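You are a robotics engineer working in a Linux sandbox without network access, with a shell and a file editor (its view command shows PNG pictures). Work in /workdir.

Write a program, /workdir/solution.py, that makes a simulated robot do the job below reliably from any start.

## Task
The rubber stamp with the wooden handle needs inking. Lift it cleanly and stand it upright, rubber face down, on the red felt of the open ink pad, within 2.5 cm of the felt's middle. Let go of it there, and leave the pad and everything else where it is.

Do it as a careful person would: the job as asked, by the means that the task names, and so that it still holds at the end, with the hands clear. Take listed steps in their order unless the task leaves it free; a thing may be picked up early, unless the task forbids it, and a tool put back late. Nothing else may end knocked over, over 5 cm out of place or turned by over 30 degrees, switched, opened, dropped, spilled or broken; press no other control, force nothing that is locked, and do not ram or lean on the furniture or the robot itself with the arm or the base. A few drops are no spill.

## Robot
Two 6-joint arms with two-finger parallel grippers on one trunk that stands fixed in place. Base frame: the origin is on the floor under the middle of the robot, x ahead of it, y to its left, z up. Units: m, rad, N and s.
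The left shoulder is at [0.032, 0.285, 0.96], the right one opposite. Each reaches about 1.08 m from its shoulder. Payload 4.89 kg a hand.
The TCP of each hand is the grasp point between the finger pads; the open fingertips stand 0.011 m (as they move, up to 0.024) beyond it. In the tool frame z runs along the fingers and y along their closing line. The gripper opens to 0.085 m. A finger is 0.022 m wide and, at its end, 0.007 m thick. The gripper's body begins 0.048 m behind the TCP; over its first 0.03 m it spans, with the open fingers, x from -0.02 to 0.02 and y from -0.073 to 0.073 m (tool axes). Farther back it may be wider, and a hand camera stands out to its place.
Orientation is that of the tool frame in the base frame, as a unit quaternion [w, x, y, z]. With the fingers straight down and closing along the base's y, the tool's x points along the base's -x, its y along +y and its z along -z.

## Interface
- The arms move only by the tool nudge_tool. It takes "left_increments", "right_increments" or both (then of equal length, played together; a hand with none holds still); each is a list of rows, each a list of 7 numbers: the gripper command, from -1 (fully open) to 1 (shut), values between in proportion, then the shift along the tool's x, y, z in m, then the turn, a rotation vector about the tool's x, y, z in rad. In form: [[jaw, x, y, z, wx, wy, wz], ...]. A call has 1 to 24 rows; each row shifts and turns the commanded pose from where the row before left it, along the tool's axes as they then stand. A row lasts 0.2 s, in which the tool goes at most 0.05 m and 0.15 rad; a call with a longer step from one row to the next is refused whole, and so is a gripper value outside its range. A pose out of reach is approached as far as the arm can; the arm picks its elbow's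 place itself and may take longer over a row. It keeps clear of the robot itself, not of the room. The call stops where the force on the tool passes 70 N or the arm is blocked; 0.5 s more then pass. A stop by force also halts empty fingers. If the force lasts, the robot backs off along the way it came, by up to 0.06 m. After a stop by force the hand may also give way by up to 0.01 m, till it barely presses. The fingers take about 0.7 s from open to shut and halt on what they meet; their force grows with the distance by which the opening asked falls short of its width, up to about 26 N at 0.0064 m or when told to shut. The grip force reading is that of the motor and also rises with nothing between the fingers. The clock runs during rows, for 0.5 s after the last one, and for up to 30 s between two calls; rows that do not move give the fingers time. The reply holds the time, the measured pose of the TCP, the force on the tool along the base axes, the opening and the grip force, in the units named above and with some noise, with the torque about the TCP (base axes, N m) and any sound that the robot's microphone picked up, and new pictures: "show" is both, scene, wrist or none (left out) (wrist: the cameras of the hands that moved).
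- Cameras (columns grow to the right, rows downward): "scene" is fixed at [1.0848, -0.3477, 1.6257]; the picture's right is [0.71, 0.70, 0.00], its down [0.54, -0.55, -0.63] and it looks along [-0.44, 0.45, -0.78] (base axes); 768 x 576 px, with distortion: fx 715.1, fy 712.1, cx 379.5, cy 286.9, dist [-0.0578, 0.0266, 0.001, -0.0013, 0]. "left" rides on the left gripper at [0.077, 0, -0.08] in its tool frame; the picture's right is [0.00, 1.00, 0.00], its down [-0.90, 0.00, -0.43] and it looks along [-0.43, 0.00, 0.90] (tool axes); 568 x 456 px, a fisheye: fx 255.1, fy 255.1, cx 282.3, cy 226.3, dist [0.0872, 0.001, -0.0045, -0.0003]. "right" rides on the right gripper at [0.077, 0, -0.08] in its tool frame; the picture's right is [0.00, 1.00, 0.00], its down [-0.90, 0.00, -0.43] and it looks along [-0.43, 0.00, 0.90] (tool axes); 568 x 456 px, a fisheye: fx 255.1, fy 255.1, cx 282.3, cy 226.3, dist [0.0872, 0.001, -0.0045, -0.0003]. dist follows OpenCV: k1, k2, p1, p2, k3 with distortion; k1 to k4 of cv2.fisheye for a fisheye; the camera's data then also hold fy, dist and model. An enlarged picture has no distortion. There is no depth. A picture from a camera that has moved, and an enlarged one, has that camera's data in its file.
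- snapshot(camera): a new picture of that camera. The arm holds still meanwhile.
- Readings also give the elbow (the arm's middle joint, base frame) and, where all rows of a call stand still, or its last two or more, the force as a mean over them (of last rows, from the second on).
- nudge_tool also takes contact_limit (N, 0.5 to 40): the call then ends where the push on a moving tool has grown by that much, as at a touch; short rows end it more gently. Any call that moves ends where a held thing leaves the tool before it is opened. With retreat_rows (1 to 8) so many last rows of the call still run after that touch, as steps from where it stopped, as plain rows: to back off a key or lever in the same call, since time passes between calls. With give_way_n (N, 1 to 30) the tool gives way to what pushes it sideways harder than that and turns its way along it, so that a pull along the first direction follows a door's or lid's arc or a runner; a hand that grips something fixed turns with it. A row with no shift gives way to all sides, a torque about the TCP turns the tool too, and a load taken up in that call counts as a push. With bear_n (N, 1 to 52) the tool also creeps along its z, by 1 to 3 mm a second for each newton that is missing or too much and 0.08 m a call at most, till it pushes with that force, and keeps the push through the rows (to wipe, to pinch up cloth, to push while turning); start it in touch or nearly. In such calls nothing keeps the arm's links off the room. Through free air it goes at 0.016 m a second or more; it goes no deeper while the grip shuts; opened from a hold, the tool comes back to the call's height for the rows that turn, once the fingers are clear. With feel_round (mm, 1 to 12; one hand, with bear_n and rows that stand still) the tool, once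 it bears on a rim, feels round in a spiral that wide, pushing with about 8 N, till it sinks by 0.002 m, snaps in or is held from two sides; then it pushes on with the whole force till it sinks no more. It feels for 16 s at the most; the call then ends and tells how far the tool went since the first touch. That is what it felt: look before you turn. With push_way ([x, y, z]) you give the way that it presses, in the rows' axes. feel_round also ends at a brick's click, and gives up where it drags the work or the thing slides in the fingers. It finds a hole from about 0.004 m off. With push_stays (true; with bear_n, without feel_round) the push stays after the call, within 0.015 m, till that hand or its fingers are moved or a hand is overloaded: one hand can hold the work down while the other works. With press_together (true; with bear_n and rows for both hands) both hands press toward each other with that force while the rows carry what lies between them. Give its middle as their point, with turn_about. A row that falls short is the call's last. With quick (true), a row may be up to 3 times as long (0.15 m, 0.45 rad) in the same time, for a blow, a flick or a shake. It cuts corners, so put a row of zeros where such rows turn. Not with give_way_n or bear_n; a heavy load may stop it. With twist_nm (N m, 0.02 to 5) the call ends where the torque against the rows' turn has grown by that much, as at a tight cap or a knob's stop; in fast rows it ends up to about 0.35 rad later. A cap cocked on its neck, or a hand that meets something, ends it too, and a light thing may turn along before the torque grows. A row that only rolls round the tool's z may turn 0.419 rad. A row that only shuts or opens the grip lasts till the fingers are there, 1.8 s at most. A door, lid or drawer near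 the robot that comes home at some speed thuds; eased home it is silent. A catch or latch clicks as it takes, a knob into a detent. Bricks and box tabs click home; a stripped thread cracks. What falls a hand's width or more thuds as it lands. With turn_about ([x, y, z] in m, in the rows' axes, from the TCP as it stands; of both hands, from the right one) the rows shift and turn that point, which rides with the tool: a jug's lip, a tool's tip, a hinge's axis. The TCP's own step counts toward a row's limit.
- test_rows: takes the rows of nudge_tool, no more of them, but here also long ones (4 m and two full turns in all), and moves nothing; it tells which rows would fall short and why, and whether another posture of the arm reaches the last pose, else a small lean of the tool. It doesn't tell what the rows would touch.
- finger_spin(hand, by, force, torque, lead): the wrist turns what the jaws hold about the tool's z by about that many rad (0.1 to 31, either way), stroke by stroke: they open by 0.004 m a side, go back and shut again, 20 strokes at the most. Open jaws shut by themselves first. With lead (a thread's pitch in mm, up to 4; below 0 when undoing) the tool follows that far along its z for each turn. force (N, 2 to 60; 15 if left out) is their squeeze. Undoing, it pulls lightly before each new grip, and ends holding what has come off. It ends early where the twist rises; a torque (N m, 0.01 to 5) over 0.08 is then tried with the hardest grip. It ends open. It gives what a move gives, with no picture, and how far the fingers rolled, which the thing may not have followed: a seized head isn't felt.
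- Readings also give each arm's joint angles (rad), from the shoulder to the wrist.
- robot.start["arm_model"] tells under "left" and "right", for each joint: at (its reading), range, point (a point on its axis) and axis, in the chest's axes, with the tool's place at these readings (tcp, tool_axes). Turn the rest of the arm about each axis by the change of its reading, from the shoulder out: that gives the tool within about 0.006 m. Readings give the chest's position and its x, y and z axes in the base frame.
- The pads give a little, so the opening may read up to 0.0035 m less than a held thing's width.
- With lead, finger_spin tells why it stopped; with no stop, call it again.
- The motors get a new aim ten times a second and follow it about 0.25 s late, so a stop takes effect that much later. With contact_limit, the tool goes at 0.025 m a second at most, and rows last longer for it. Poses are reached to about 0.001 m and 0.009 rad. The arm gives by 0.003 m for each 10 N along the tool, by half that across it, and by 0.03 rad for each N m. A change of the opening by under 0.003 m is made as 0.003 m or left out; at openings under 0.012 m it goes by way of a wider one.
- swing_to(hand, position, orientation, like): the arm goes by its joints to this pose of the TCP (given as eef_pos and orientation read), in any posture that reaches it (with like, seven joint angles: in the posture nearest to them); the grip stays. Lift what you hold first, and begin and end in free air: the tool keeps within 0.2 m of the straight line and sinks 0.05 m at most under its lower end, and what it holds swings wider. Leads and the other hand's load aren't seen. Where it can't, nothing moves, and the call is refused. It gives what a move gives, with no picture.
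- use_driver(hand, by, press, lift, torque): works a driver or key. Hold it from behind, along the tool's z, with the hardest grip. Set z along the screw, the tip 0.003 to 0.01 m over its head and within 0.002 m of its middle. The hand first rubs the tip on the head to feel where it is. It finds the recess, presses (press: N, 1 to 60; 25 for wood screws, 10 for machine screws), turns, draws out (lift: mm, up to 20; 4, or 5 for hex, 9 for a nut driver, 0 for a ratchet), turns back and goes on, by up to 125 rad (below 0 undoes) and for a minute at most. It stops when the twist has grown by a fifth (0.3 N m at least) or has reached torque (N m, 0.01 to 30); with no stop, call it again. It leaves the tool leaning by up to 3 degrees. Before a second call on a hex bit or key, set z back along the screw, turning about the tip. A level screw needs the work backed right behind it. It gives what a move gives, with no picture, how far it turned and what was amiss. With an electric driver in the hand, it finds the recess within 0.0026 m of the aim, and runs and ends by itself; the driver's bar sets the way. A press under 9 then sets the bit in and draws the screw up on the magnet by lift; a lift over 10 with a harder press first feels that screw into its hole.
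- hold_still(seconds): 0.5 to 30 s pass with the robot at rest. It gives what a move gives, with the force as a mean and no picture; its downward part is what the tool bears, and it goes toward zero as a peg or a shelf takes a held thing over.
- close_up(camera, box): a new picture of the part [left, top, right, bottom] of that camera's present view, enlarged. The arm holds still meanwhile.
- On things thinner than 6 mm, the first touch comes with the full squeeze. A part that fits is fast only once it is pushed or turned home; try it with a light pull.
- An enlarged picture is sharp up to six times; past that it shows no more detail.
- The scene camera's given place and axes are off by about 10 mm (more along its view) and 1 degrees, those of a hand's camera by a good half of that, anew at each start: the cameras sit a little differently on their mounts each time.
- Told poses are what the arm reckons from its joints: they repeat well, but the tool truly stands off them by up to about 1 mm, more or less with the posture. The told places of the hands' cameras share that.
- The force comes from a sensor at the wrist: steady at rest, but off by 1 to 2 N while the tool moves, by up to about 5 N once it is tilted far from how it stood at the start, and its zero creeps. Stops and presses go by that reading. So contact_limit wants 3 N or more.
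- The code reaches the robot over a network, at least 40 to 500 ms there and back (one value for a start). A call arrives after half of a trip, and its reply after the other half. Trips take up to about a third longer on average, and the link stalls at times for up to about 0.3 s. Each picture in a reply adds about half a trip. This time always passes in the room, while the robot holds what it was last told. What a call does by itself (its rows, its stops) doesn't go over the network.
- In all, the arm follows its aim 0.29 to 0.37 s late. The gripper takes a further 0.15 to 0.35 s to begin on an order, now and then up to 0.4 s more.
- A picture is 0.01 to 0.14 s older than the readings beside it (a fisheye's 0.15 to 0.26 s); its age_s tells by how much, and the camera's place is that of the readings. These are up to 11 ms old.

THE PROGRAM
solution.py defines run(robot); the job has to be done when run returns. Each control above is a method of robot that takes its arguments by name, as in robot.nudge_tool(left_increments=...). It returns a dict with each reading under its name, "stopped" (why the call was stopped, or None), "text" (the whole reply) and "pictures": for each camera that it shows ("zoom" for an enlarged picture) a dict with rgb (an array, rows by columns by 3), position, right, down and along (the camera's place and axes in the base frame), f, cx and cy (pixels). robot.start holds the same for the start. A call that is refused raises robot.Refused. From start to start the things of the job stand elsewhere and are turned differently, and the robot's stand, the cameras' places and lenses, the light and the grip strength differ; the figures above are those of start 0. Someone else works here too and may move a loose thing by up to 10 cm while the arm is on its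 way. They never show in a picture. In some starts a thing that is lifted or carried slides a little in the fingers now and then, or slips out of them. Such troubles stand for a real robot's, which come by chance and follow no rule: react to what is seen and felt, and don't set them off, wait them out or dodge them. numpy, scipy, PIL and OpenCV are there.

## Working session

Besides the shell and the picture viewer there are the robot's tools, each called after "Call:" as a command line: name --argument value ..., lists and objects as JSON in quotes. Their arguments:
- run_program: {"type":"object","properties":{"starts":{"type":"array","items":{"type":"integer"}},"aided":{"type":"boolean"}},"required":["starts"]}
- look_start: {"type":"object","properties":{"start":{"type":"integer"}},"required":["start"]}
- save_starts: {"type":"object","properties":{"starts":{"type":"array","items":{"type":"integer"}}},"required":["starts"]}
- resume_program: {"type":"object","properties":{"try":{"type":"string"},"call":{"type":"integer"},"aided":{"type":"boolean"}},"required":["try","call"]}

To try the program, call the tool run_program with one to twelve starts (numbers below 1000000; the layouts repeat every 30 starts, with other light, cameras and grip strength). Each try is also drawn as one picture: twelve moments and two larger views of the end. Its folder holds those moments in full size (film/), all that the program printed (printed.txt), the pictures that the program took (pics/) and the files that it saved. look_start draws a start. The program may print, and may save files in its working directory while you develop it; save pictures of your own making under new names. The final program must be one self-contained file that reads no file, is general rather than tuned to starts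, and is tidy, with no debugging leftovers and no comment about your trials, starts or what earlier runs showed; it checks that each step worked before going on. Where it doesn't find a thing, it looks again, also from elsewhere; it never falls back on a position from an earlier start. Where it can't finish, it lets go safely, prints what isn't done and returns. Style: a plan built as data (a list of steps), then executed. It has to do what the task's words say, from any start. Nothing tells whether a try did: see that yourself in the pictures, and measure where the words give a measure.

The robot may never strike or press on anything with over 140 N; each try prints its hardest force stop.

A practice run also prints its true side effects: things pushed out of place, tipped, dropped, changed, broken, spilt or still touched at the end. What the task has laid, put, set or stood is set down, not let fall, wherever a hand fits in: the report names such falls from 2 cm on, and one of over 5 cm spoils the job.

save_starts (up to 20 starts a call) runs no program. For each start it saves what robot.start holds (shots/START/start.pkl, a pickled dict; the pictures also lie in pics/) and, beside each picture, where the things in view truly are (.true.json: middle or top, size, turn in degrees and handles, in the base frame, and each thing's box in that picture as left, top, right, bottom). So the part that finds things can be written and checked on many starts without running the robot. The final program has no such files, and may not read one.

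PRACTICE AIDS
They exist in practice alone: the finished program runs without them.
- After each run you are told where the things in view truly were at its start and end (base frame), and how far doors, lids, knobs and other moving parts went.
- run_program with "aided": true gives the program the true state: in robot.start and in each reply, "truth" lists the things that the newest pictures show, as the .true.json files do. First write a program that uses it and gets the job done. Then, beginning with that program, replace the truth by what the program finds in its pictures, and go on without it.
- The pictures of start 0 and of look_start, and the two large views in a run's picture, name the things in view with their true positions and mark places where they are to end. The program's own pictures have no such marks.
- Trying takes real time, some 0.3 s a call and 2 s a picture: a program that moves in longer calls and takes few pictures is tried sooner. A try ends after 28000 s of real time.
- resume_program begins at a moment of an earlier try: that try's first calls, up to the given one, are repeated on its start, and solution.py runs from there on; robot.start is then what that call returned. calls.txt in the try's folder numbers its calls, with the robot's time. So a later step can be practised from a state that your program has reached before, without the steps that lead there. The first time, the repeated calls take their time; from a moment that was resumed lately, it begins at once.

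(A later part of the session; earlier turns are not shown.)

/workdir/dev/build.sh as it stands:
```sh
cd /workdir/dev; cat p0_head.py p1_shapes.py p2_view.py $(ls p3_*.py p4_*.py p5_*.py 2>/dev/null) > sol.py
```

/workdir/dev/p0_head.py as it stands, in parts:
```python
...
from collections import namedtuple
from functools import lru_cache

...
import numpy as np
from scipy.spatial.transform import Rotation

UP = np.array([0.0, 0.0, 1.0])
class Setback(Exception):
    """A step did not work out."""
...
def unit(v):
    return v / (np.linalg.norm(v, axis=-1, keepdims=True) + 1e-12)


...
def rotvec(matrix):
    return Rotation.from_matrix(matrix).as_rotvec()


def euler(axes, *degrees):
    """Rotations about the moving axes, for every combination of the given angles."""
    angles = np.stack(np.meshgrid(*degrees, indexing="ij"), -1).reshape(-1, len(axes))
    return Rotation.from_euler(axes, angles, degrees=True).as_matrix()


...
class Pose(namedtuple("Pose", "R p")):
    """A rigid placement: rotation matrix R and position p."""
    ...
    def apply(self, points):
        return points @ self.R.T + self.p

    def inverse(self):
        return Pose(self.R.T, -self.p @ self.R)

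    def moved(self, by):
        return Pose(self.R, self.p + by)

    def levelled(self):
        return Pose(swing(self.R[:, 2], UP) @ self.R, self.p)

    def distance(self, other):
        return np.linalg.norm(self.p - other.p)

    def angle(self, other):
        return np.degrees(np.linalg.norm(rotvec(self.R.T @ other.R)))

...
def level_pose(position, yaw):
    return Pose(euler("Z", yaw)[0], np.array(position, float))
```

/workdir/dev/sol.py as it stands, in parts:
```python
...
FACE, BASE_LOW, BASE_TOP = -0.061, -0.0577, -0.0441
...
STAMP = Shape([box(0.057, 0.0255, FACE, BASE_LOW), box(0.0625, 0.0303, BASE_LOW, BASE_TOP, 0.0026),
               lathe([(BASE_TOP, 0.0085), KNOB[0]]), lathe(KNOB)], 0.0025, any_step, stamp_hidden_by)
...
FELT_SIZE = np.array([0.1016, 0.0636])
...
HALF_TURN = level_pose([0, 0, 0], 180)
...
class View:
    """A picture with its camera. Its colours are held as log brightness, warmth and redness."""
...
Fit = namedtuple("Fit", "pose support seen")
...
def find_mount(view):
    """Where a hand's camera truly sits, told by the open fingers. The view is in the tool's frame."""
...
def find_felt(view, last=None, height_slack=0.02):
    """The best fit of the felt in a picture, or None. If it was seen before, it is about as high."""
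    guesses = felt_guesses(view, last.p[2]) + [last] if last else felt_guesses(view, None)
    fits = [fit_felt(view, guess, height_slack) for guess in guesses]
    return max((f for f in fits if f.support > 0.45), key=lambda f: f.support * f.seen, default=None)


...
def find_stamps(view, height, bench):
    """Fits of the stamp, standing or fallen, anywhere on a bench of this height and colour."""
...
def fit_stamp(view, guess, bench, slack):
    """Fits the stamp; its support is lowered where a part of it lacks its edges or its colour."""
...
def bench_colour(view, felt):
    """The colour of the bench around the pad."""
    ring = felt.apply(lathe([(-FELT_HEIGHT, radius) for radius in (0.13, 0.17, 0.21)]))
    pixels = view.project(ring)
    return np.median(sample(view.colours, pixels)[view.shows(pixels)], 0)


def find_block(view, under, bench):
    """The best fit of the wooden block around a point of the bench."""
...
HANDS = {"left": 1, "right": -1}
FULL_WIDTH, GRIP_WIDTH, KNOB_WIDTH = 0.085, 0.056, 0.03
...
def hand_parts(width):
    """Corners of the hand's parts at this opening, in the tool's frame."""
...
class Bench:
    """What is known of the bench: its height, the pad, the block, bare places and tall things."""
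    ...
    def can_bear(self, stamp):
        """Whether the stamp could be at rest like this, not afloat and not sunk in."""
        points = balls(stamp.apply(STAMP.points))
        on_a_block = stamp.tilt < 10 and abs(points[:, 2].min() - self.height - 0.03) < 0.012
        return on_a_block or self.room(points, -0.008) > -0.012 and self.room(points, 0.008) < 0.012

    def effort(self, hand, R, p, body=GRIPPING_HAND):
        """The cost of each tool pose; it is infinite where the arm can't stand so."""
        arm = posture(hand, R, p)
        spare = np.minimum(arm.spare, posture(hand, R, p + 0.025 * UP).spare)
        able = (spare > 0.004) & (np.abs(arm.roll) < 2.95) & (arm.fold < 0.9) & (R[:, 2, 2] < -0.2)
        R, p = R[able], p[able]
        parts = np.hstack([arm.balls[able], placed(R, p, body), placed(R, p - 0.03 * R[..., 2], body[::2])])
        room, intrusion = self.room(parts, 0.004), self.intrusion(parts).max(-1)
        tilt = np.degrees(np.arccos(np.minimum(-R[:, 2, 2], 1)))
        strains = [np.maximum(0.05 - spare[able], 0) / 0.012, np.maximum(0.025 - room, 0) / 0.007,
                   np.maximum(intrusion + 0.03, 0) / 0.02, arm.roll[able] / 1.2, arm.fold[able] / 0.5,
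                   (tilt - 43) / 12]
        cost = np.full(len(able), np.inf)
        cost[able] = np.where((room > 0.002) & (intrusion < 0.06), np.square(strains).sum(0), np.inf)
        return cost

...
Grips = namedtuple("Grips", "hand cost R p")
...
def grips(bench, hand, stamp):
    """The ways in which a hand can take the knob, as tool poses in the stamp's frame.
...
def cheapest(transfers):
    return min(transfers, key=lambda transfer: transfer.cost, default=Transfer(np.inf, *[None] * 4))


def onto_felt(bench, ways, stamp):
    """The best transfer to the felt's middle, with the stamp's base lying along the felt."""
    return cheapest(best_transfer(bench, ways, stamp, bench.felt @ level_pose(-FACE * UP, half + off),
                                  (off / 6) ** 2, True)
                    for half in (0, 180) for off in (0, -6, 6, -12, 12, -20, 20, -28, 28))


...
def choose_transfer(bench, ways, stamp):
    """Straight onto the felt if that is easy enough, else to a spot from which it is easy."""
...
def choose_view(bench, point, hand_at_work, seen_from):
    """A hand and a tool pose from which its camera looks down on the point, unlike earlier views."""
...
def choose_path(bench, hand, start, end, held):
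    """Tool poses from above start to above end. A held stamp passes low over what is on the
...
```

```bash
cd /workdir/dev; export OMP_NUM_THREADS=1 OPENBLAS_NUM_THREADS=1
python3 - <<'E'
s=open('p4_plan.py').read()
s=s.replace("""                   (tilt - 43) / 12]""","""                   (tilt - 43) / 12, np.arctan2(R[:, 1, 2], R[:, 0, 2]) / 0.9]""")
open('p4_plan.py','w').write(s)
E
cat > p5_run.py <<'E'
# ------------------------------------------------------------------ moving and looking

# The longest shift (m) and turn (degrees) of one row.
FREE, CARRYING, NEAR, FEELING = (0.035, 7.0), (0.016, 5.0), (0.012, 4.0), (0.003, 2.0)
SHUT, TOUCH = 0.0, 4.0


def paced(poses, pace):
    """Poses along a chain, spaced evenly so that no step is longer than the pace."""
    poses = [b for a, b in zip([None] + poses, poses) if a is None or a.distance(b) + a.angle(b) > 1e-5]
    rows = np.cumsum([0] + [max(a.distance(b) / pace[0], a.angle(b) / pace[1]) for a, b in zip(poses, poses[1:])])
    if len(poses) < 2:
        return []
    at = np.linspace(0, rows[-1], int(rows[-1]) + 2)[1:]
    turns = Slerp(rows, Rotation.from_matrix([pose.R for pose in poses]))(at).as_matrix()
    places = np.stack([np.interp(at, rows, c) for c in np.array([pose.p for pose in poses]).T], 1)
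    return list(map(Pose, turns, places))


class Body:
    """The robot's arms and cameras."""

    def __init__(self, robot):
        self.robot, self.readings = robot, robot.start
        self.openings = dict.fromkeys(HANDS, FULL_WIDTH)
        self.mounts = {}
        for hand in HANDS:
            self.hand_view(hand)

    def tool(self, hand):
        w, x, y, z = self.readings[f"{hand}_orientation"]
        return Pose(Rotation.from_quat([x, y, z, w]).as_matrix(), np.array(self.readings[f"{hand}_eef_pos"], float))

    def width(self, hand):
        return self.readings[f"{hand}_grip_width"]

    def nudge(self, hand, poses=(), still=2, **options):
        """One call that takes the tool through poses and lets it settle. Tells if it was stopped."""
        chain = [self.tool(hand), *poses]
        steps = [a.inverse() @ b for a, b in zip(chain, chain[1:])]
        rows = [np.r_[step.p, rotvec(step.R)].tolist() for step in steps] + [[0.0] * 6] * still
        jaw = 1 - 2 * self.openings[hand] / FULL_WIDTH
        try:
            self.readings = self.robot.nudge_tool(**{f"{hand}_increments": [[jaw] + row for row in rows]}, **options)
        except self.robot.Refused as refusal:
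            raise Setback(f"a move was refused: {refusal}") from refusal
        return bool(self.readings["stopped"])

    def follow(self, hand, poses, pace, **options):
        """Takes the tool through poses, in as many calls as it needs. Tells if it was stopped."""
        ahead = paced([self.tool(hand), *poses], pace)
        return any(self.nudge(hand, ahead[i:i + 22], **options) for i in range(0, len(ahead), 22))

    def move(self, hand, poses, pace, **options):
        """Like follow, but the tool has to arrive."""
        if self.follow(hand, poses, pace, **options):
            raise Setback(f"the {hand} hand was stopped on its way")
        if self.tool(hand).distance(poses[-1]) > 0.005 or self.tool(hand).angle(poses[-1]) > 4:
            raise Setback(f"the {hand} hand did not get where it was sent")

    def set_opening(self, hand, opening):
        self.openings[hand] = opening
        self.nudge(hand, still=4)

    def hand_view(self, hand):
        """The view of a hand's camera in the last readings. Open fingers show how it is mounted."""
        tool, view = self.tool(hand), View(self.readings["pictures"][hand])
        view.camera = tool.inverse() @ view.camera
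        mount = self.mounts.get(hand, Fit(view.camera, 0.45, 1))
        if self.width(hand) > FULL_WIDTH - 0.001:
            mount = self.mounts[hand] = best_fit([mount, find_mount(view)], 0)
        view.camera = tool @ mount.pose
        view.covers = [tool.apply(part) for part in hand_parts(self.width(hand))[:4]]
        return view

    def look(self, hand):
        self.nudge(hand, still=1, show="wrist")
        return self.hand_view(hand)

    def look_from_room(self):
        return View(self.robot.snapshot(camera="scene")["pictures"]["scene"])


class Job:
    """What is known of the job so far, and the steps that get it done."""

    def __init__(self, robot):
        self.body = Body(robot)
        self.hand = None  # the hand that is at work over the bench
        self.bench = None
        self.tints = {}  # the bench's colour in each camera
        self.stamp = None  # where the stamp is thought to be
        self.held = None  # the stamp in the tool's frame, while it is held
        self.rest = None  # where the held stamp is to be set down
        self.surveys = 0

    # -------- getting about

    def travel(self, hand, goal):
        start = self.body.tool(hand)
        if start.distance(goal) > 0.002 or start.angle(goal) > 1:
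            path = choose_path(self.bench, hand, start, goal, None) if self.bench else []
            self.body.move(hand, path + [goal], FREE)

    def take_over(self, hand):
        """Parks the other hand out of the way."""
        if hand != self.hand:
            other, = set(HANDS) - {hand}
            self.travel(other, Pose(euler("Y", 160)[0], np.array([0.48, 0.5 * HANDS[other], 1.15])))
            self.hand = hand

    def look_at(self, point, seen_from):
        hand, pose = choose_view(self.bench, point, self.hand, seen_from)
        self.take_over(hand)
        self.travel(hand, pose)
        view = self.body.look(hand)
        seen_from.append(view.camera.p)
        return view

    # -------- finding the things

    def survey(self):
        """Looks over the whole bench with all cameras, each time from somewhat elsewhere."""
        x, z, tilt, inward = SURVEYS[self.surveys % len(SURVEYS)]
        self.surveys += 1
        views = {}
        for hand in sorted(HANDS, key=lambda hand: hand != self.hand):
            side = HANDS[hand]
            self.travel(hand, Pose(euler("ZY", -side * inward, 180 - tilt)[0], np.array([x, 0.2 * side, z])))
            views[hand] = self.body.look(hand)
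        self.hand = None
        views["scene"] = self.body.look_from_room()
        if not self.bench:
            felts = [find_felt(view) for view in views.values()]
            felt = max(filter(None, felts), key=lambda f: f.support * f.seen, default=None)
            if not felt:
                raise Setback("the ink pad is not to be seen")
            self.tints = {name: bench_colour(view, felt.pose) for name, view in views.items()}
            self.bench = Bench([views[hand] for hand in HANDS], felt.pose)
        else:
            felt = best_fit(filter(None, (find_felt(view, self.bench.felt) for view in views.values())), 0)
            self.bench.felt = felt.pose if felt else self.bench.felt
        fits = {name: find_stamps(view, self.bench.height, self.tints[name]) for name, view in views.items()}
        self.stamp = most_seen(fits.values())

    def get_bearings(self):
        """Surveys the bench unless the stamp's place is known roughly, and picks a hand."""
        if not self.stamp:
            self.survey()
        if not self.stamp:
            raise Setback("the stamp is not to be seen")
        if not self.hand:
            ways = [grips(self.bench, hand, self.stamp) for hand in HANDS]
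            self.take_over(onto_felt(self.bench, ways, self.stamp).hand or "left")

    def measure_felt(self):
        seen_from = []
        for _ in range(4):
            view = self.look_at(self.bench.felt.p, seen_from)
            aimed, found = self.bench.felt, find_felt(view, self.bench.felt)
            if found:
                self.bench.felt = found.pose
                if found.pose.distance(aimed) < 0.06:
                    return
        self.stamp = None
        raise Setback("the felt is not where it was seen")

    def measure_stamp(self):
        """Looks at the stamp from nearby, till one view is clear or two views agree."""
        seen_from, before = [], None
        for _ in range(5):
            aimed = self.stamp
            view, tint = self.look_at(aimed.p, seen_from), self.tints[self.hand]
            fits = find_stamps(view, self.bench.height, tint) + [fit_stamp(view, aimed, tint, NEARBY)]
            found = best_fit((f for f in fits if self.bench.can_bear(f.pose)), 0.5)
            if found:
                self.stamp = found.pose
                clear = found.support > 0.68 and found.pose.distance(aimed) < 0.07
                if clear or before and alike(found.pose, before.pose):
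                    self.stamp = settled(found.pose)
                    return self.measure_block(view)
            elif len(seen_from) > 1 and not before:
                break
            before = found
        self.stamp = None
        raise Setback("the stamp is not where it was seen")

    def measure_block(self, view):
        if self.stamp.tilt < 10 and self.stamp.p[2] + FACE > self.bench.height + 0.022:
            found = find_block(view, np.r_[self.stamp.p[:2], self.bench.height], self.tints[self.hand])
            self.bench.block = found.pose if found.support > 0.5 else self.bench.block

    def is_done(self):
        """Whether the stamp was last seen upright on the felt's middle."""
        face = self.bench.felt.inverse() @ self.stamp @ level_pose(FACE * UP, 0)
        corners = face.apply(STAMP.pieces[0] - FACE * UP)[:, :2]
        return (face.tilt < 10 and abs(face.p[2]) < 0.008 and np.hypot(*face.p[:2]) < 0.018
                and np.all(np.abs(corners) < FELT_SIZE / 2 + 0.001))

    # -------- taking the stamp

    def come_near(self, grip):
        self.travel(self.hand, backed(self.stamp @ grip, 0.1))
        self.body.set_opening(self.hand, GRIP_WIDTH)
        self.check_stamp()

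    def close_in(self, grip, short_by):
        goal = backed(self.stamp @ grip, short_by)
        self.body.move(self.hand, [goal], NEAR, contact_limit=2 * TOUCH)
        self.check_stamp()

    def check_stamp(self):
        """Makes sure that the stamp is still there, and refines its place."""
        view, tint = self.body.look(self.hand), self.tints[self.hand]
        found = best_fit((fit_stamp(view, self.stamp.moved(shift), tint, NEARBY) for shift in RETRIES), 0.45)
        if not found or not alike(found.pose, self.stamp):
            raise Setback("the stamp is no longer as it was seen")
        self.stamp = settled(found.pose)

    def grip(self, grip):
        goal = self.stamp @ grip
        if self.body.tool(self.hand).distance(goal) > 0.002:
            self.body.move(self.hand, [Pose(self.body.tool(self.hand).R, goal.p)], NEAR, contact_limit=2 * TOUCH)
        self.body.set_opening(self.hand, SHUT)
        if abs(self.body.width(self.hand) - KNOB_WIDTH) > 0.005:
            raise Setback("the fingers missed the knob")
        self.held = self.body.tool(self.hand).inverse() @ self.stamp
        self.held.p[1] = 0

    def check_hold(self):
        """Makes sure that the stamp is in the hand, and finds how it sits there. Gives the view."""
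        view, tool = self.body.look(self.hand), self.body.tool(self.hand)
        self.stamp = tool @ self.held
        if self.body.width(self.hand) < 0.008:
            raise Setback("the stamp has slipped out of the fingers")
        found = find_held(view, tool, self.held, self.tints[self.hand])
        self.held = found.pose if found else self.held
        view.covers += [(tool @ self.held).apply(piece) for piece in STAMP.pieces[1:]]
        return view

    def lift(self):
        self.body.move(self.hand, [self.body.tool(self.hand).moved(0.014 * UP)], FEELING)
        self.check_hold()

    # -------- setting it down

    def choose_rest(self, pause):
        """Where the stamp is to go with the grip that the hand now has."""
        grip = self.held.inverse()
        ways, stamp = [Grips(self.hand, np.zeros(1), grip.R[None], grip.p[None])], self.stamp
        options = [choose_transfer(self.bench, ways, stamp)] if not pause else []
        transfer = cheapest(options)
        if not transfer.hand:
            raise Setback("there is no place to which the hand can take the stamp")
        return transfer

    def carry(self):
        """Takes the stamp over its resting place, following a pad that moves and a stamp that slides."""
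        for _ in range(6):
            grip = self.held.inverse()
            ways = [Grips(self.hand, np.zeros(1), grip.R[None], grip.p[None])]
            stamp = self.body.tool(self.hand) @ self.held
            transfer = choose_transfer(self.bench, ways, stamp)
            if not transfer.hand:
                raise Setback("there is no place to which the hand can take the stamp")
            self.rest = transfer.rest
            self.body.move(self.hand, choose_path(self.bench, self.hand, self.body.tool(self.hand),
                                                  self.rest @ grip, self.held), CARRYING)
            felt, view = self.bench.felt, self.check_hold()
            if transfer.final:
                self.follow_felt(view)
                self.rest = self.bench.felt @ felt.inverse() @ self.rest if felt.angle(self.bench.felt) < 90 else \
                    self.bench.felt @ HALF_TURN @ felt.inverse() @ self.rest
            stamp = self.body.tool(self.hand) @ self.held
            if np.hypot(*(stamp.p - self.rest.p)[:2]) < 0.008 and stamp.angle(self.rest) < 8:
                return
        raise Setback("the stamp could not be brought over its place")

    def follow_felt(self, view):
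        """Finds the felt under the held stamp, else in the room's camera, else from farther back."""
        found = find_felt(view, self.bench.felt, 0.003)
        if not found:
            tool = self.body.tool(self.hand)
            back = tool.moved(0.025 * UP - 0.07 * unit(tool.R[:, 2] * [1, 1, 0]))
            self.body.move(self.hand, choose_path(self.bench, self.hand, tool, back, self.held), CARRYING)
            found = (find_felt(self.check_hold(), self.bench.felt, 0.003)
                     or find_felt(self.body.look_from_room(), self.bench.felt, 0.003))
        if not found:
            raise Setback("the felt is no longer to be seen")
        self.bench.felt = Pose(found.pose.R, np.r_[found.pose.p[:2], self.bench.felt.p[2]])

    def set_down(self):
        goal, tool = self.rest @ self.held.inverse(), self.body.tool(self.hand)
        self.body.move(self.hand, [Pose(goal.R, np.r_[goal.p[:2], tool.p[2]])], NEAR)
        touched = self.body.follow(self.hand, [goal.moved(-0.014 * UP)], FEELING, contact_limit=TOUCH)
        self.stamp = self.body.tool(self.hand) @ self.held
        if not touched or self.body.width(self.hand) < 0.008:
            raise Setback("the stamp did not come to rest")

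    def let_go(self):
        self.body.set_opening(self.hand, GRIP_WIDTH)
        if self.body.width(self.hand) < GRIP_WIDTH - 0.008:
            raise Setback("the fingers did not open")
        self.held = None

    def withdraw(self):
        self.body.move(self.hand, [backed(self.body.tool(self.hand), 0.09)], NEAR)
        self.body.set_opening(self.hand, FULL_WIDTH)

    def make_safe(self):
        """After a setback: puts down what is still held and takes the hand away from the bench."""
        if not self.hand:
            return
        tool = self.body.tool(self.hand)
        if self.held:
            self.stamp = tool @ self.held
        if self.body.openings[self.hand] == SHUT and self.body.width(self.hand) > 0.008:
            if self.held:
                self.body.follow(self.hand, [tool.moved(-0.1 * UP)], FEELING, contact_limit=TOUCH)
            self.body.set_opening(self.hand, min(FULL_WIDTH, self.body.width(self.hand) + 0.026))
        self.held = None
        if self.body.openings[self.hand] < FULL_WIDTH:
            self.body.follow(self.hand, [backed(self.body.tool(self.hand), 0.07).moved(0.02 * UP)], NEAR)
            self.body.set_opening(self.hand, FULL_WIDTH)


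SURVEYS = [(0.62, 1.2, 35, 0), (0.68, 1.28, 20, 10), (0.58, 1.12, 45, 15)]
NEARBY = [0.006, 0.006, 0.005, 5, 5, 8]
RETRIES = np.vstack([np.zeros(3), 0.004 * np.eye(3), -0.004 * np.eye(3)])


def backed(tool, by):
    return tool.moved(-by * tool.R[:, 2])


def alike(a, b):
    return a.distance(b) < 0.012 and min(a.angle(b), a.angle(b @ HALF_TURN)) < 15


def settled(stamp):
    return stamp.levelled() if stamp.tilt < 8 else stamp


def most_seen(fits_by_view):
    """The pose for which the views together give the most support, or None."""
    bests = [best for best in (best_fit(fits, 0.5) for fits in fits_by_view) if best]
    votes = [sum(other.support - 0.45 for other in bests if other.pose.distance(best.pose) < 0.07)
             + 0.1 * best.support for best in bests]
    return bests[np.argmax(votes)].pose if bests else None


def find_held(view, tool, held, bench):
    """The fit of the stamp in the tool's frame. Between the pads it may have slid and swung."""
    view = copy(view)
    view.camera, view.covers = tool.inverse() @ view.camera, [tool.inverse().apply(c) for c in view.covers]
    for swings in (np.arange(-16, 17, 4), np.arange(-90, 91, 5)):
        guesses = [Pose(R @ held.R, held.p + shift) for R in euler("Y", swings)
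                   for shift in ([0, 0, 0], 0.004 * tool.R.T @ -UP)]
        found = best_fit((fit_stamp(view, guess, bench, [0.003, 0.001, 0.003, 3, 5, 3]) for guess in guesses), 0.55)
        if found:
            return found
    return None


# ------------------------------------------------------------------ the plan

Step = namedtuple("Step", "name action arguments", defaults=[()])

FINDING = [
    Step("look over the bench", Job.get_bearings),
    Step("look at the felt", Job.measure_felt),
    Step("look at the stamp", Job.measure_stamp),
]


def moving_plan(job):
    """The steps that take the stamp to the felt, or to a spot from which it can get there."""
    transfer = choose_transfer(job.bench, [grips(job.bench, hand, job.stamp) for hand in HANDS], job.stamp)
    if not transfer.hand:
        job.stamp = None
        raise Setback("no hand can take the stamp where it lies")
    return [
        Step("make room for the hand", Job.take_over, (transfer.hand,)),
        Step("come near the stamp", Job.come_near, (transfer.grip,)),
        Step("close in on the knob", Job.close_in, (transfer.grip, 0.045)),
        Step("put the fingers beside the knob", Job.close_in, (transfer.grip, 0.0)),
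        Step("grip the knob", Job.grip, (transfer.grip,)),
        Step("lift the stamp", Job.lift),
        Step("carry the stamp", Job.carry),
        Step("set the stamp down", Job.set_down),
        Step("let go", Job.let_go),
        Step("withdraw", Job.withdraw),
    ]


def execute(job, plan):
    for step in plan:
        try:
            step.action(job, *step.arguments)
        except Setback as setback:
            raise Setback(f"{step.name}: {setback}") from setback


def run(robot):
    job = Job(robot)
    for rounds_left in range(9, -1, -1):
        try:
            execute(job, FINDING)
            if job.is_done():
                print("Done: the stamp stands on the middle of the felt.")
                return
            if rounds_left:
                execute(job, moving_plan(job))
        except Setback as setback:
            print(f"Setback in {setback}.")
            job.make_safe()
    print("Not done: the stamp was not seen standing on the middle of the felt.")
E
sed -i 's/^from functools import lru_cache/from copy import copy\nfrom functools import lru_cache/; s/import Rotation$/import Rotation, Slerp/' p0_head.py
cat > hook.py <<'E'


# ---- development hook (not part of the final file)
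import pickle as _pk, builtins as _b, time as _t
np.set_printoptions(precision=3, suppress=True, linewidth=200)
_LOG = []
def _note(*a):
    with open("log.txt", "a") as f: _b.print(*a, file=f)
def print(*a):
    _b.print(*a); _note('PRINT', *a)
def _d(P):
    return None if P is None else '%s y%.0f t%.0f' % (np.round(P.p, 4), P.yaw, P.tilt)
def _tool(T):
    a = T.R[:, 2]; return '%s az%.0f t%.0f %s' % (np.round(T.p, 3), np.degrees(np.arctan2(a[1], a[0])), np.degrees(np.arccos(-a[2])), '_' if T.R[2, 0] <= 0 else '^')
class _Rec:
    def __init__(s, robot): s._r = robot; s.start = robot.start; s.Refused = robot.Refused; s.n = 0; s.tag = 'start'; _LOG.append(('start', robot.start))
    def __getattr__(s, name):
        def f(**k):
            r = getattr(s._r, name)(**k); s.n += 1
            if r.get('pictures'): _LOG.append((s.tag, r))
            if r.get('stopped'): _note('      call', s.n, 'STOP', r['stopped'][:110])
            for l in r['text'].split('\n'):
                if l.startswith('heard'): _note('      call', s.n, l)
            for t in r.get('truth', []):
                if t['name'] == 'rubber stamp': _note('      call', s.n, 'truth', t['handles'][0], t['yaw'], t['tilt'])
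            return r
        return f
_best = best_fit
def _wrap(name, show):
    f = globals()[name]
    def g(*a, **k):
        r = f(*a, **k); _note('     ', name, show(r)); return r
    globals()[name] = g
_wrap('find_felt', lambda f: f and '%s %.2f/%.2f' % (_d(f.pose), f.support, f.seen))
_wrap('find_held', lambda f: f and '%s pitch %.1f %.2f' % (np.round(f.pose.p, 4), np.degrees(np.arctan2(-f.pose.R[0, 2], -f.pose.R[2, 2])), f.support))
_wrap('choose_transfer', lambda t: t.hand and '%.1f %s final=%s rest %s tool %s' % (t.cost, t.hand, t.final, _d(t.rest), _tool(t.rest @ t.grip)))
def best_fit(fits, least):
    fits = list(fits); r = _best(fits, least); a = _best(fits, -1)
    if least in (0.5, 0.45) and a: _note('      best_fit', _d(a.pose), '%.2f' % a.support)
    return r
def execute(job, plan):
    for step in plan:
        job.body.robot.tag = step.name; t = _t.process_time()
        try:
            step.action(job, *step.arguments)
        except Setback as setback:
            raise Setback(f"{step.name}: {setback}") from setback
        finally:
            _note('%s | call %d t=%.0f cpu %.1f | %s %s w%.4f | stamp %s' % (step.name, job.body.robot.n, job.body.readings['time_s'], _t.process_time() - t, job.hand, job.hand and _tool(job.body.tool(job.hand)), job.body.width(job.hand or 'left'), _d(job.stamp)))
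_run = run
def run(robot):
    try: _run(_Rec(robot))
    finally: _pk.dump(_LOG, open('log.pkl', 'wb'))
E
sh build.sh; cat sol.py hook.py > ../solution.py; python3 -c "import sol"; wc sol.py
```

```text
 1190  6790 56384 sol.py
```

Call:
run_program --starts '[1,12]' --aided true

```text
start 1: the program ran to its end; ended at 83 s after 32 calls; force stops 0; side effects: none; picture: runs/007_start1/film.png
truly, at the start (base frame, m): rubber stamp middle [0.92, 0.06, 0.919], turned 0.0 degrees; ink pad top [0.879, 0.276, 0.864], turned 87.0 degrees; ink pad middle [0.843, 0.278, 0.858], turned 87.0 degrees
truly, at the end (base frame, m): rubber stamp middle [0.877, 0.276, 0.903], turned 87.0 degrees; ink pad top [0.879, 0.276, 0.864], turned 87.0 degrees; ink pad middle [0.843, 0.278, 0.858], turned 87.0 degrees; thickness gauge lever middle [1.029, 0.398, 1.226], turned to -0.0 degrees (shut 0.0, open 70.0); thickness gauge probe middle [1.06, 0.45, 1.123], slid to -0.0 (shut 0.0, open 0.07); half-lap joint sample middle [0.92, 0.06, 0.865], turned 90.0 degrees
truly, parts that move: thickness gauge probe slides from 0 (shut) to 70 (open) mm: -0 at the start, -0 to -0 on the way, -0 at the end; thickness gauge lever turns from 0 (shut) to 70 (open) degrees: -0 at the start, -0 to -0 on the way, -0 at the end; thickness gauge switch switch turns from 0 (shut) to 90 (open) degrees: -0 at the start, -0 to -0 on the way, -0 at the end
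Done: the stamp stands on the middle of the felt.

start 12: the program ran to its end; ended at 74 s after 31 calls; force stops 0; side effects: none; picture: runs/007_start12/film.png
truly, at the start (base frame, m): rubber stamp middle [0.923, -0.08, 0.919], turned 0.0 degrees; ink pad top [1.035, -0.072, 0.864], turned 174.0 degrees; thickness gauge lever middle [0.979, 0.398, 1.226], turned to -0.0 degrees (shut 0.0, open 70.0)
truly, at the end (base frame, m): rubber stamp middle [1.034, -0.072, 0.903], turned -6.0 degrees; ink pad top [1.035, -0.072, 0.864], turned 174.0 degrees; half-lap joint sample middle [0.923, -0.08, 0.865], turned 90.0 degrees; ink pad middle [1.031, -0.108, 0.858], turned 174.0 degrees; inspection card middle [1.2, -0.05, 0.851], turned 0.0 degrees
truly, parts that move: thickness gauge lever turns from 0 (shut) to 70 (open) degrees: -0 at the start, -0 to -0 on the way, -0 at the end
Done: the stamp stands on the middle of the felt.
```

```bash
cd /workdir; cat runs/007_start1/log.txt | cut -c1-170
```

```text
      call 1 truth [0.92, 0.06, 0.941] 0.0 0
      call 2 truth [0.92, 0.06, 0.941] 0.0 0
      call 3 truth [0.92, 0.06, 0.941] 0.0 0
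      call 4 truth [0.92, 0.06, 0.941] 0.0 0
      call 5 truth [0.92, 0.06, 0.941] 0.0 0
      find_felt [0.869 0.274 0.868] y88 t0 0.89/1.00
      find_felt [0.863 0.257 0.875] y88 t0 0.93/1.00
      find_felt [0.883 0.264 0.873] y86 t0 0.89/1.00
      best_fit [0.942 0.05  0.923] y2 t2 0.71
      best_fit [0.927 0.064 0.934] y176 t3 0.59
      best_fit [0.92  0.048 0.949] y-1 t0 0.67
      call 6 truth [0.92, 0.06, 0.941] 0.0 0
look over the bench | call 6 t=19 cpu 6.7 | left [0.62 0.2  1.2 ] az0 t35 _ w0.0853 | stamp [0.942 0.05  0.923] y2 t2
      call 7 truth [0.92, 0.06, 0.941] 0.0 0
      call 8 truth [0.92, 0.06, 0.941] 0.0 0
      find_felt [0.877 0.275 0.863] y87 t0 0.91/1.00
look at the felt | call 8 t=23 cpu 0.4 | left [0.861 0.257 1.015] az0 t24 _ w0.0853 | stamp [0.942 0.05  0.923] y2 t2
      call 9 truth [0.92, 0.06, 0.941] 0.0 0
      call 10 truth [0.92, 0.06, 0.941] 0.0 0
      best_fit [0.92  0.059 0.938] y179 t0 0.82
look at the stamp | call 10 t=28 cpu 2.6 | left [0.896 0.058 1.074] az-10 t36 _ w0.0853 | stamp [0.92  0.059 0.938] y179 t0
      choose_transfer 4.9 left final=True rest [0.877 0.275 0.924] y-93 t0 tool [0.877 0.275 0.923] az48 t40 _
make room for the hand | call 10 t=28 cpu 0.0 | left [0.896 0.058 1.074] az-10 t36 _ w0.0853 | stamp [0.92  0.059 0.938] y179 t0
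      call 11 truth [0.92, 0.06, 0.941] 0.0 0
      call 12 truth [0.92, 0.06, 0.941] 0.0 0
      call 13 truth [0.92, 0.06, 0.941] 0.0 0
      best_fit [0.922 0.057 0.938] y179 t1 0.74
come near the stamp | call 13 t=37 cpu 0.2 | left [0.871 0.1   1.013] az-40 t40 _ w0.0564 | stamp [0.922 0.057 0.938] y179 t0
      call 14 truth [0.92, 0.06, 0.941] 0.0 0
      call 15 truth [0.92, 0.06, 0.941] 0.0 0
      best_fit [0.921 0.058 0.939] y179 t1 0.81
close in on the knob | call 15 t=42 cpu 0.2 | left [0.9   0.076 0.972] az-40 t40 _ w0.0564 | stamp [0.921 0.058 0.939] y179 t0
      call 16 truth [0.92, 0.06, 0.941] 0.0 0
      call 17 truth [0.92, 0.06, 0.941] 0.0 0
      best_fit [0.92  0.059 0.94 ] y180 t0 0.85
put the fingers beside the knob | call 17 t=47 cpu 0.2 | left [0.921 0.058 0.937] az-40 t40 _ w0.0564 | stamp [0.92  0.059 0.94 ] y180 t0
      call 18 truth [0.92, 0.06, 0.941] 0.0 0
      call 19 truth [0.92, 0.06, 0.941] 0.0 0
grip the knob | call 19 t=51 cpu 0.0 | left [0.92  0.059 0.939] az-40 t40 _ w0.0305 | stamp [0.92  0.059 0.94 ] y180 t0
      call 20 truth [0.92, 0.059, 0.955] 0.0 0
      call 21 truth [0.92, 0.06, 0.955] 0.0 0
      find_held [-0.  0. -0.] pitch 39.7 0.81
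lift the stamp | call 21 t=55 cpu 0.4 | left [0.92  0.058 0.953] az-40 t40 _ w0.0305 | stamp [0.92  0.058 0.953] y180 t0
      choose_transfer 3.7 left final=True rest [0.877 0.275 0.924] y-93 t0 tool [0.877 0.275 0.924] az48 t40 _
      call 22 truth [0.878, 0.275, 0.947] 87.0 1
      call 23 truth [0.878, 0.275, 0.947] 87.0 1
      find_held [ 0. -0. -0.] pitch 39.2 0.80
      find_felt [0.878 0.276 0.863] y87 t0 0.74/0.77
carry the stamp | call 23 t=62 cpu 0.6 | left [0.878 0.275 0.946] az47 t39 _ w0.0305 | stamp [0.878 0.275 0.946] y-93 t1
      call 24 truth [0.878, 0.276, 0.947] 87.0 1
      call 25 STOP stopped in row 10 (left hand): the force on the tool changed by as much as was asked; the commanded pose now l
      call 25 truth [0.878, 0.276, 0.925] 87.0 0
set the stamp down | call 25 t=67 cpu 0.0 | left [0.877 0.276 0.924] az47 t40 _ w0.0305 | stamp [0.877 0.276 0.924] y-93 t0
      call 26 truth [0.877, 0.276, 0.925] 87.0 0
let go | call 26 t=69 cpu 0.0 | left [0.877 0.276 0.924] az47 t40 _ w0.0559 | stamp [0.877 0.276 0.924] y-93 t0
      call 27 truth [0.877, 0.276, 0.925] 87.0 0
      call 28 truth [0.877, 0.276, 0.925] 87.0 0
withdraw | call 28 t=75 cpu 0.0 | left [0.839 0.234 0.993] az47 t39 _ w0.0853 | stamp [0.877 0.276 0.924] y-93 t0
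look over the bench | call 28 t=75 cpu 0.0 | left [0.839 0.234 0.993] az47 t39 _ w0.0853 | stamp [0.877 0.276 0.924] y-93 t0
      call 29 truth [0.877, 0.276, 0.925] 87.0 0
      call 30 truth [0.877, 0.276, 0.925] 87.0 0
      find_felt [0.877 0.275 0.864] y87 t0 0.79/1.00
look at the felt | call 30 t=79 cpu 0.3 | left [0.875 0.276 1.003] az0 t24 _ w0.0853 | stamp [0.877 0.276 0.924] y-93 t0
      call 31 truth [0.877, 0.276, 0.925] 87.0 0
      call 32 truth [0.877, 0.276, 0.925] 87.0 0
      best_fit [0.875 0.275 0.925] y-93 t1 0.79
look at the stamp | call 32 t=82 cpu 2.5 | left [0.876 0.276 1.064] az-0 t24 _ w0.0853 | stamp [0.875 0.275 0.925] y-93 t0
PRINT Done: the stamp stands on the middle of the felt.
```

View /workdir/runs/007_start1/film.png

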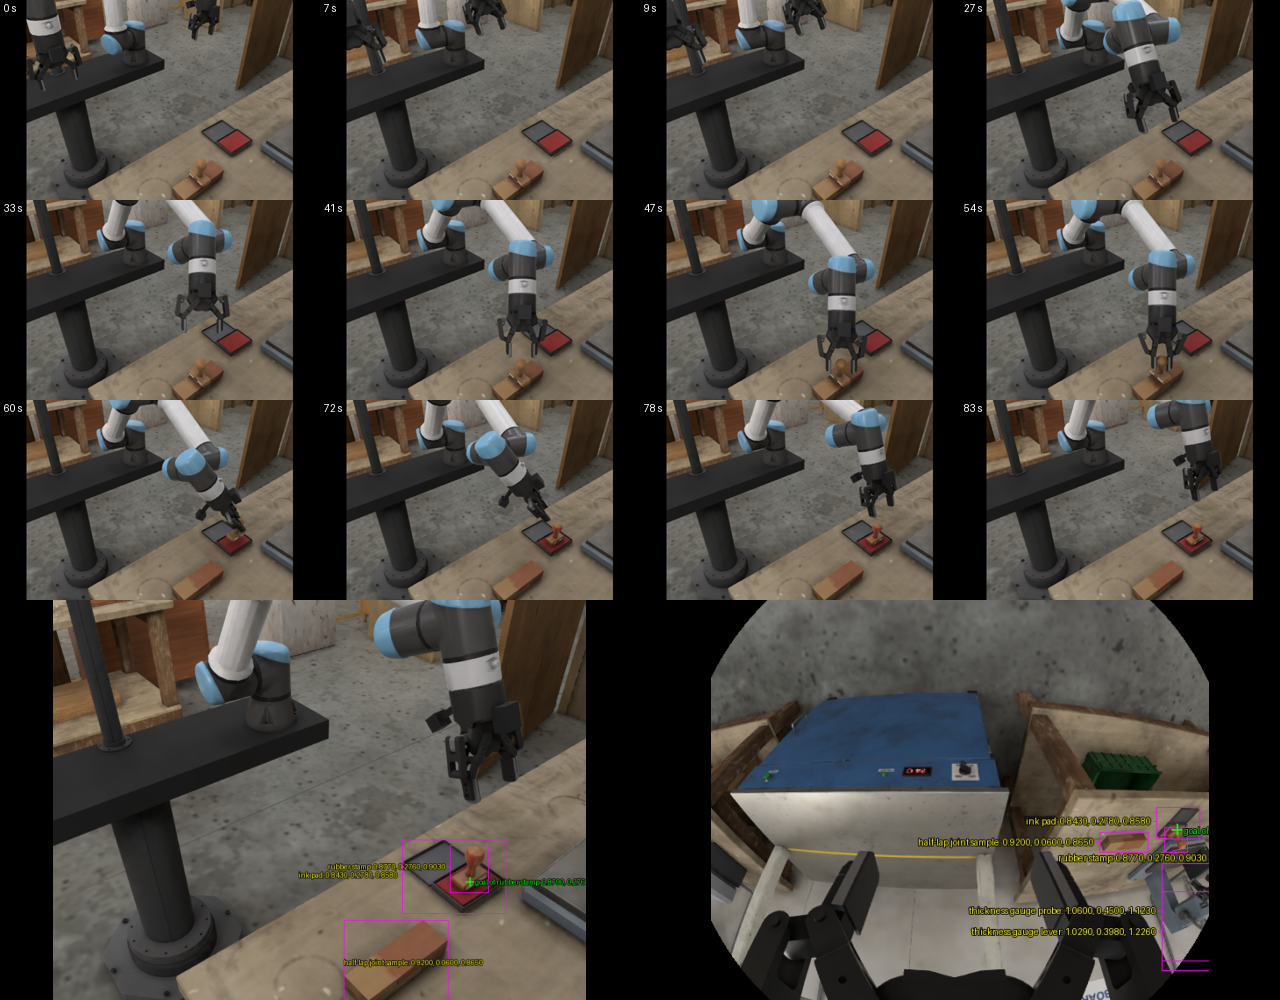

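```bash
cd /workdir; cat > dev/sum.py <<'E'
import sys,glob,re
for d in sorted(glob.glob('/workdir/runs/'+sys.argv[1]+'_*'),key=lambda s:int(re.findall(r'\d+',s)[-1])):
    try: L=open(d+'/log.txt').read().split('\n')
    except FileNotFoundError: print(d,'no log'); continue
    sup=[l.split()[-1] for l in L if 'best_fit' in l]; held=[l.split()[-2] if 'pitch' in l else 'None' for l in L if 'find_held' in l]
    print(d.split('_')[-1],'sup',' '.join(s[1:] for s in sup),'| held',' '.join(held),'|',[l.split()[1] for l in L if 'choose_transfer' in l],[l.strip()[:40] for l in L if 'heard' in l])
E
```

```text
(no output)
```

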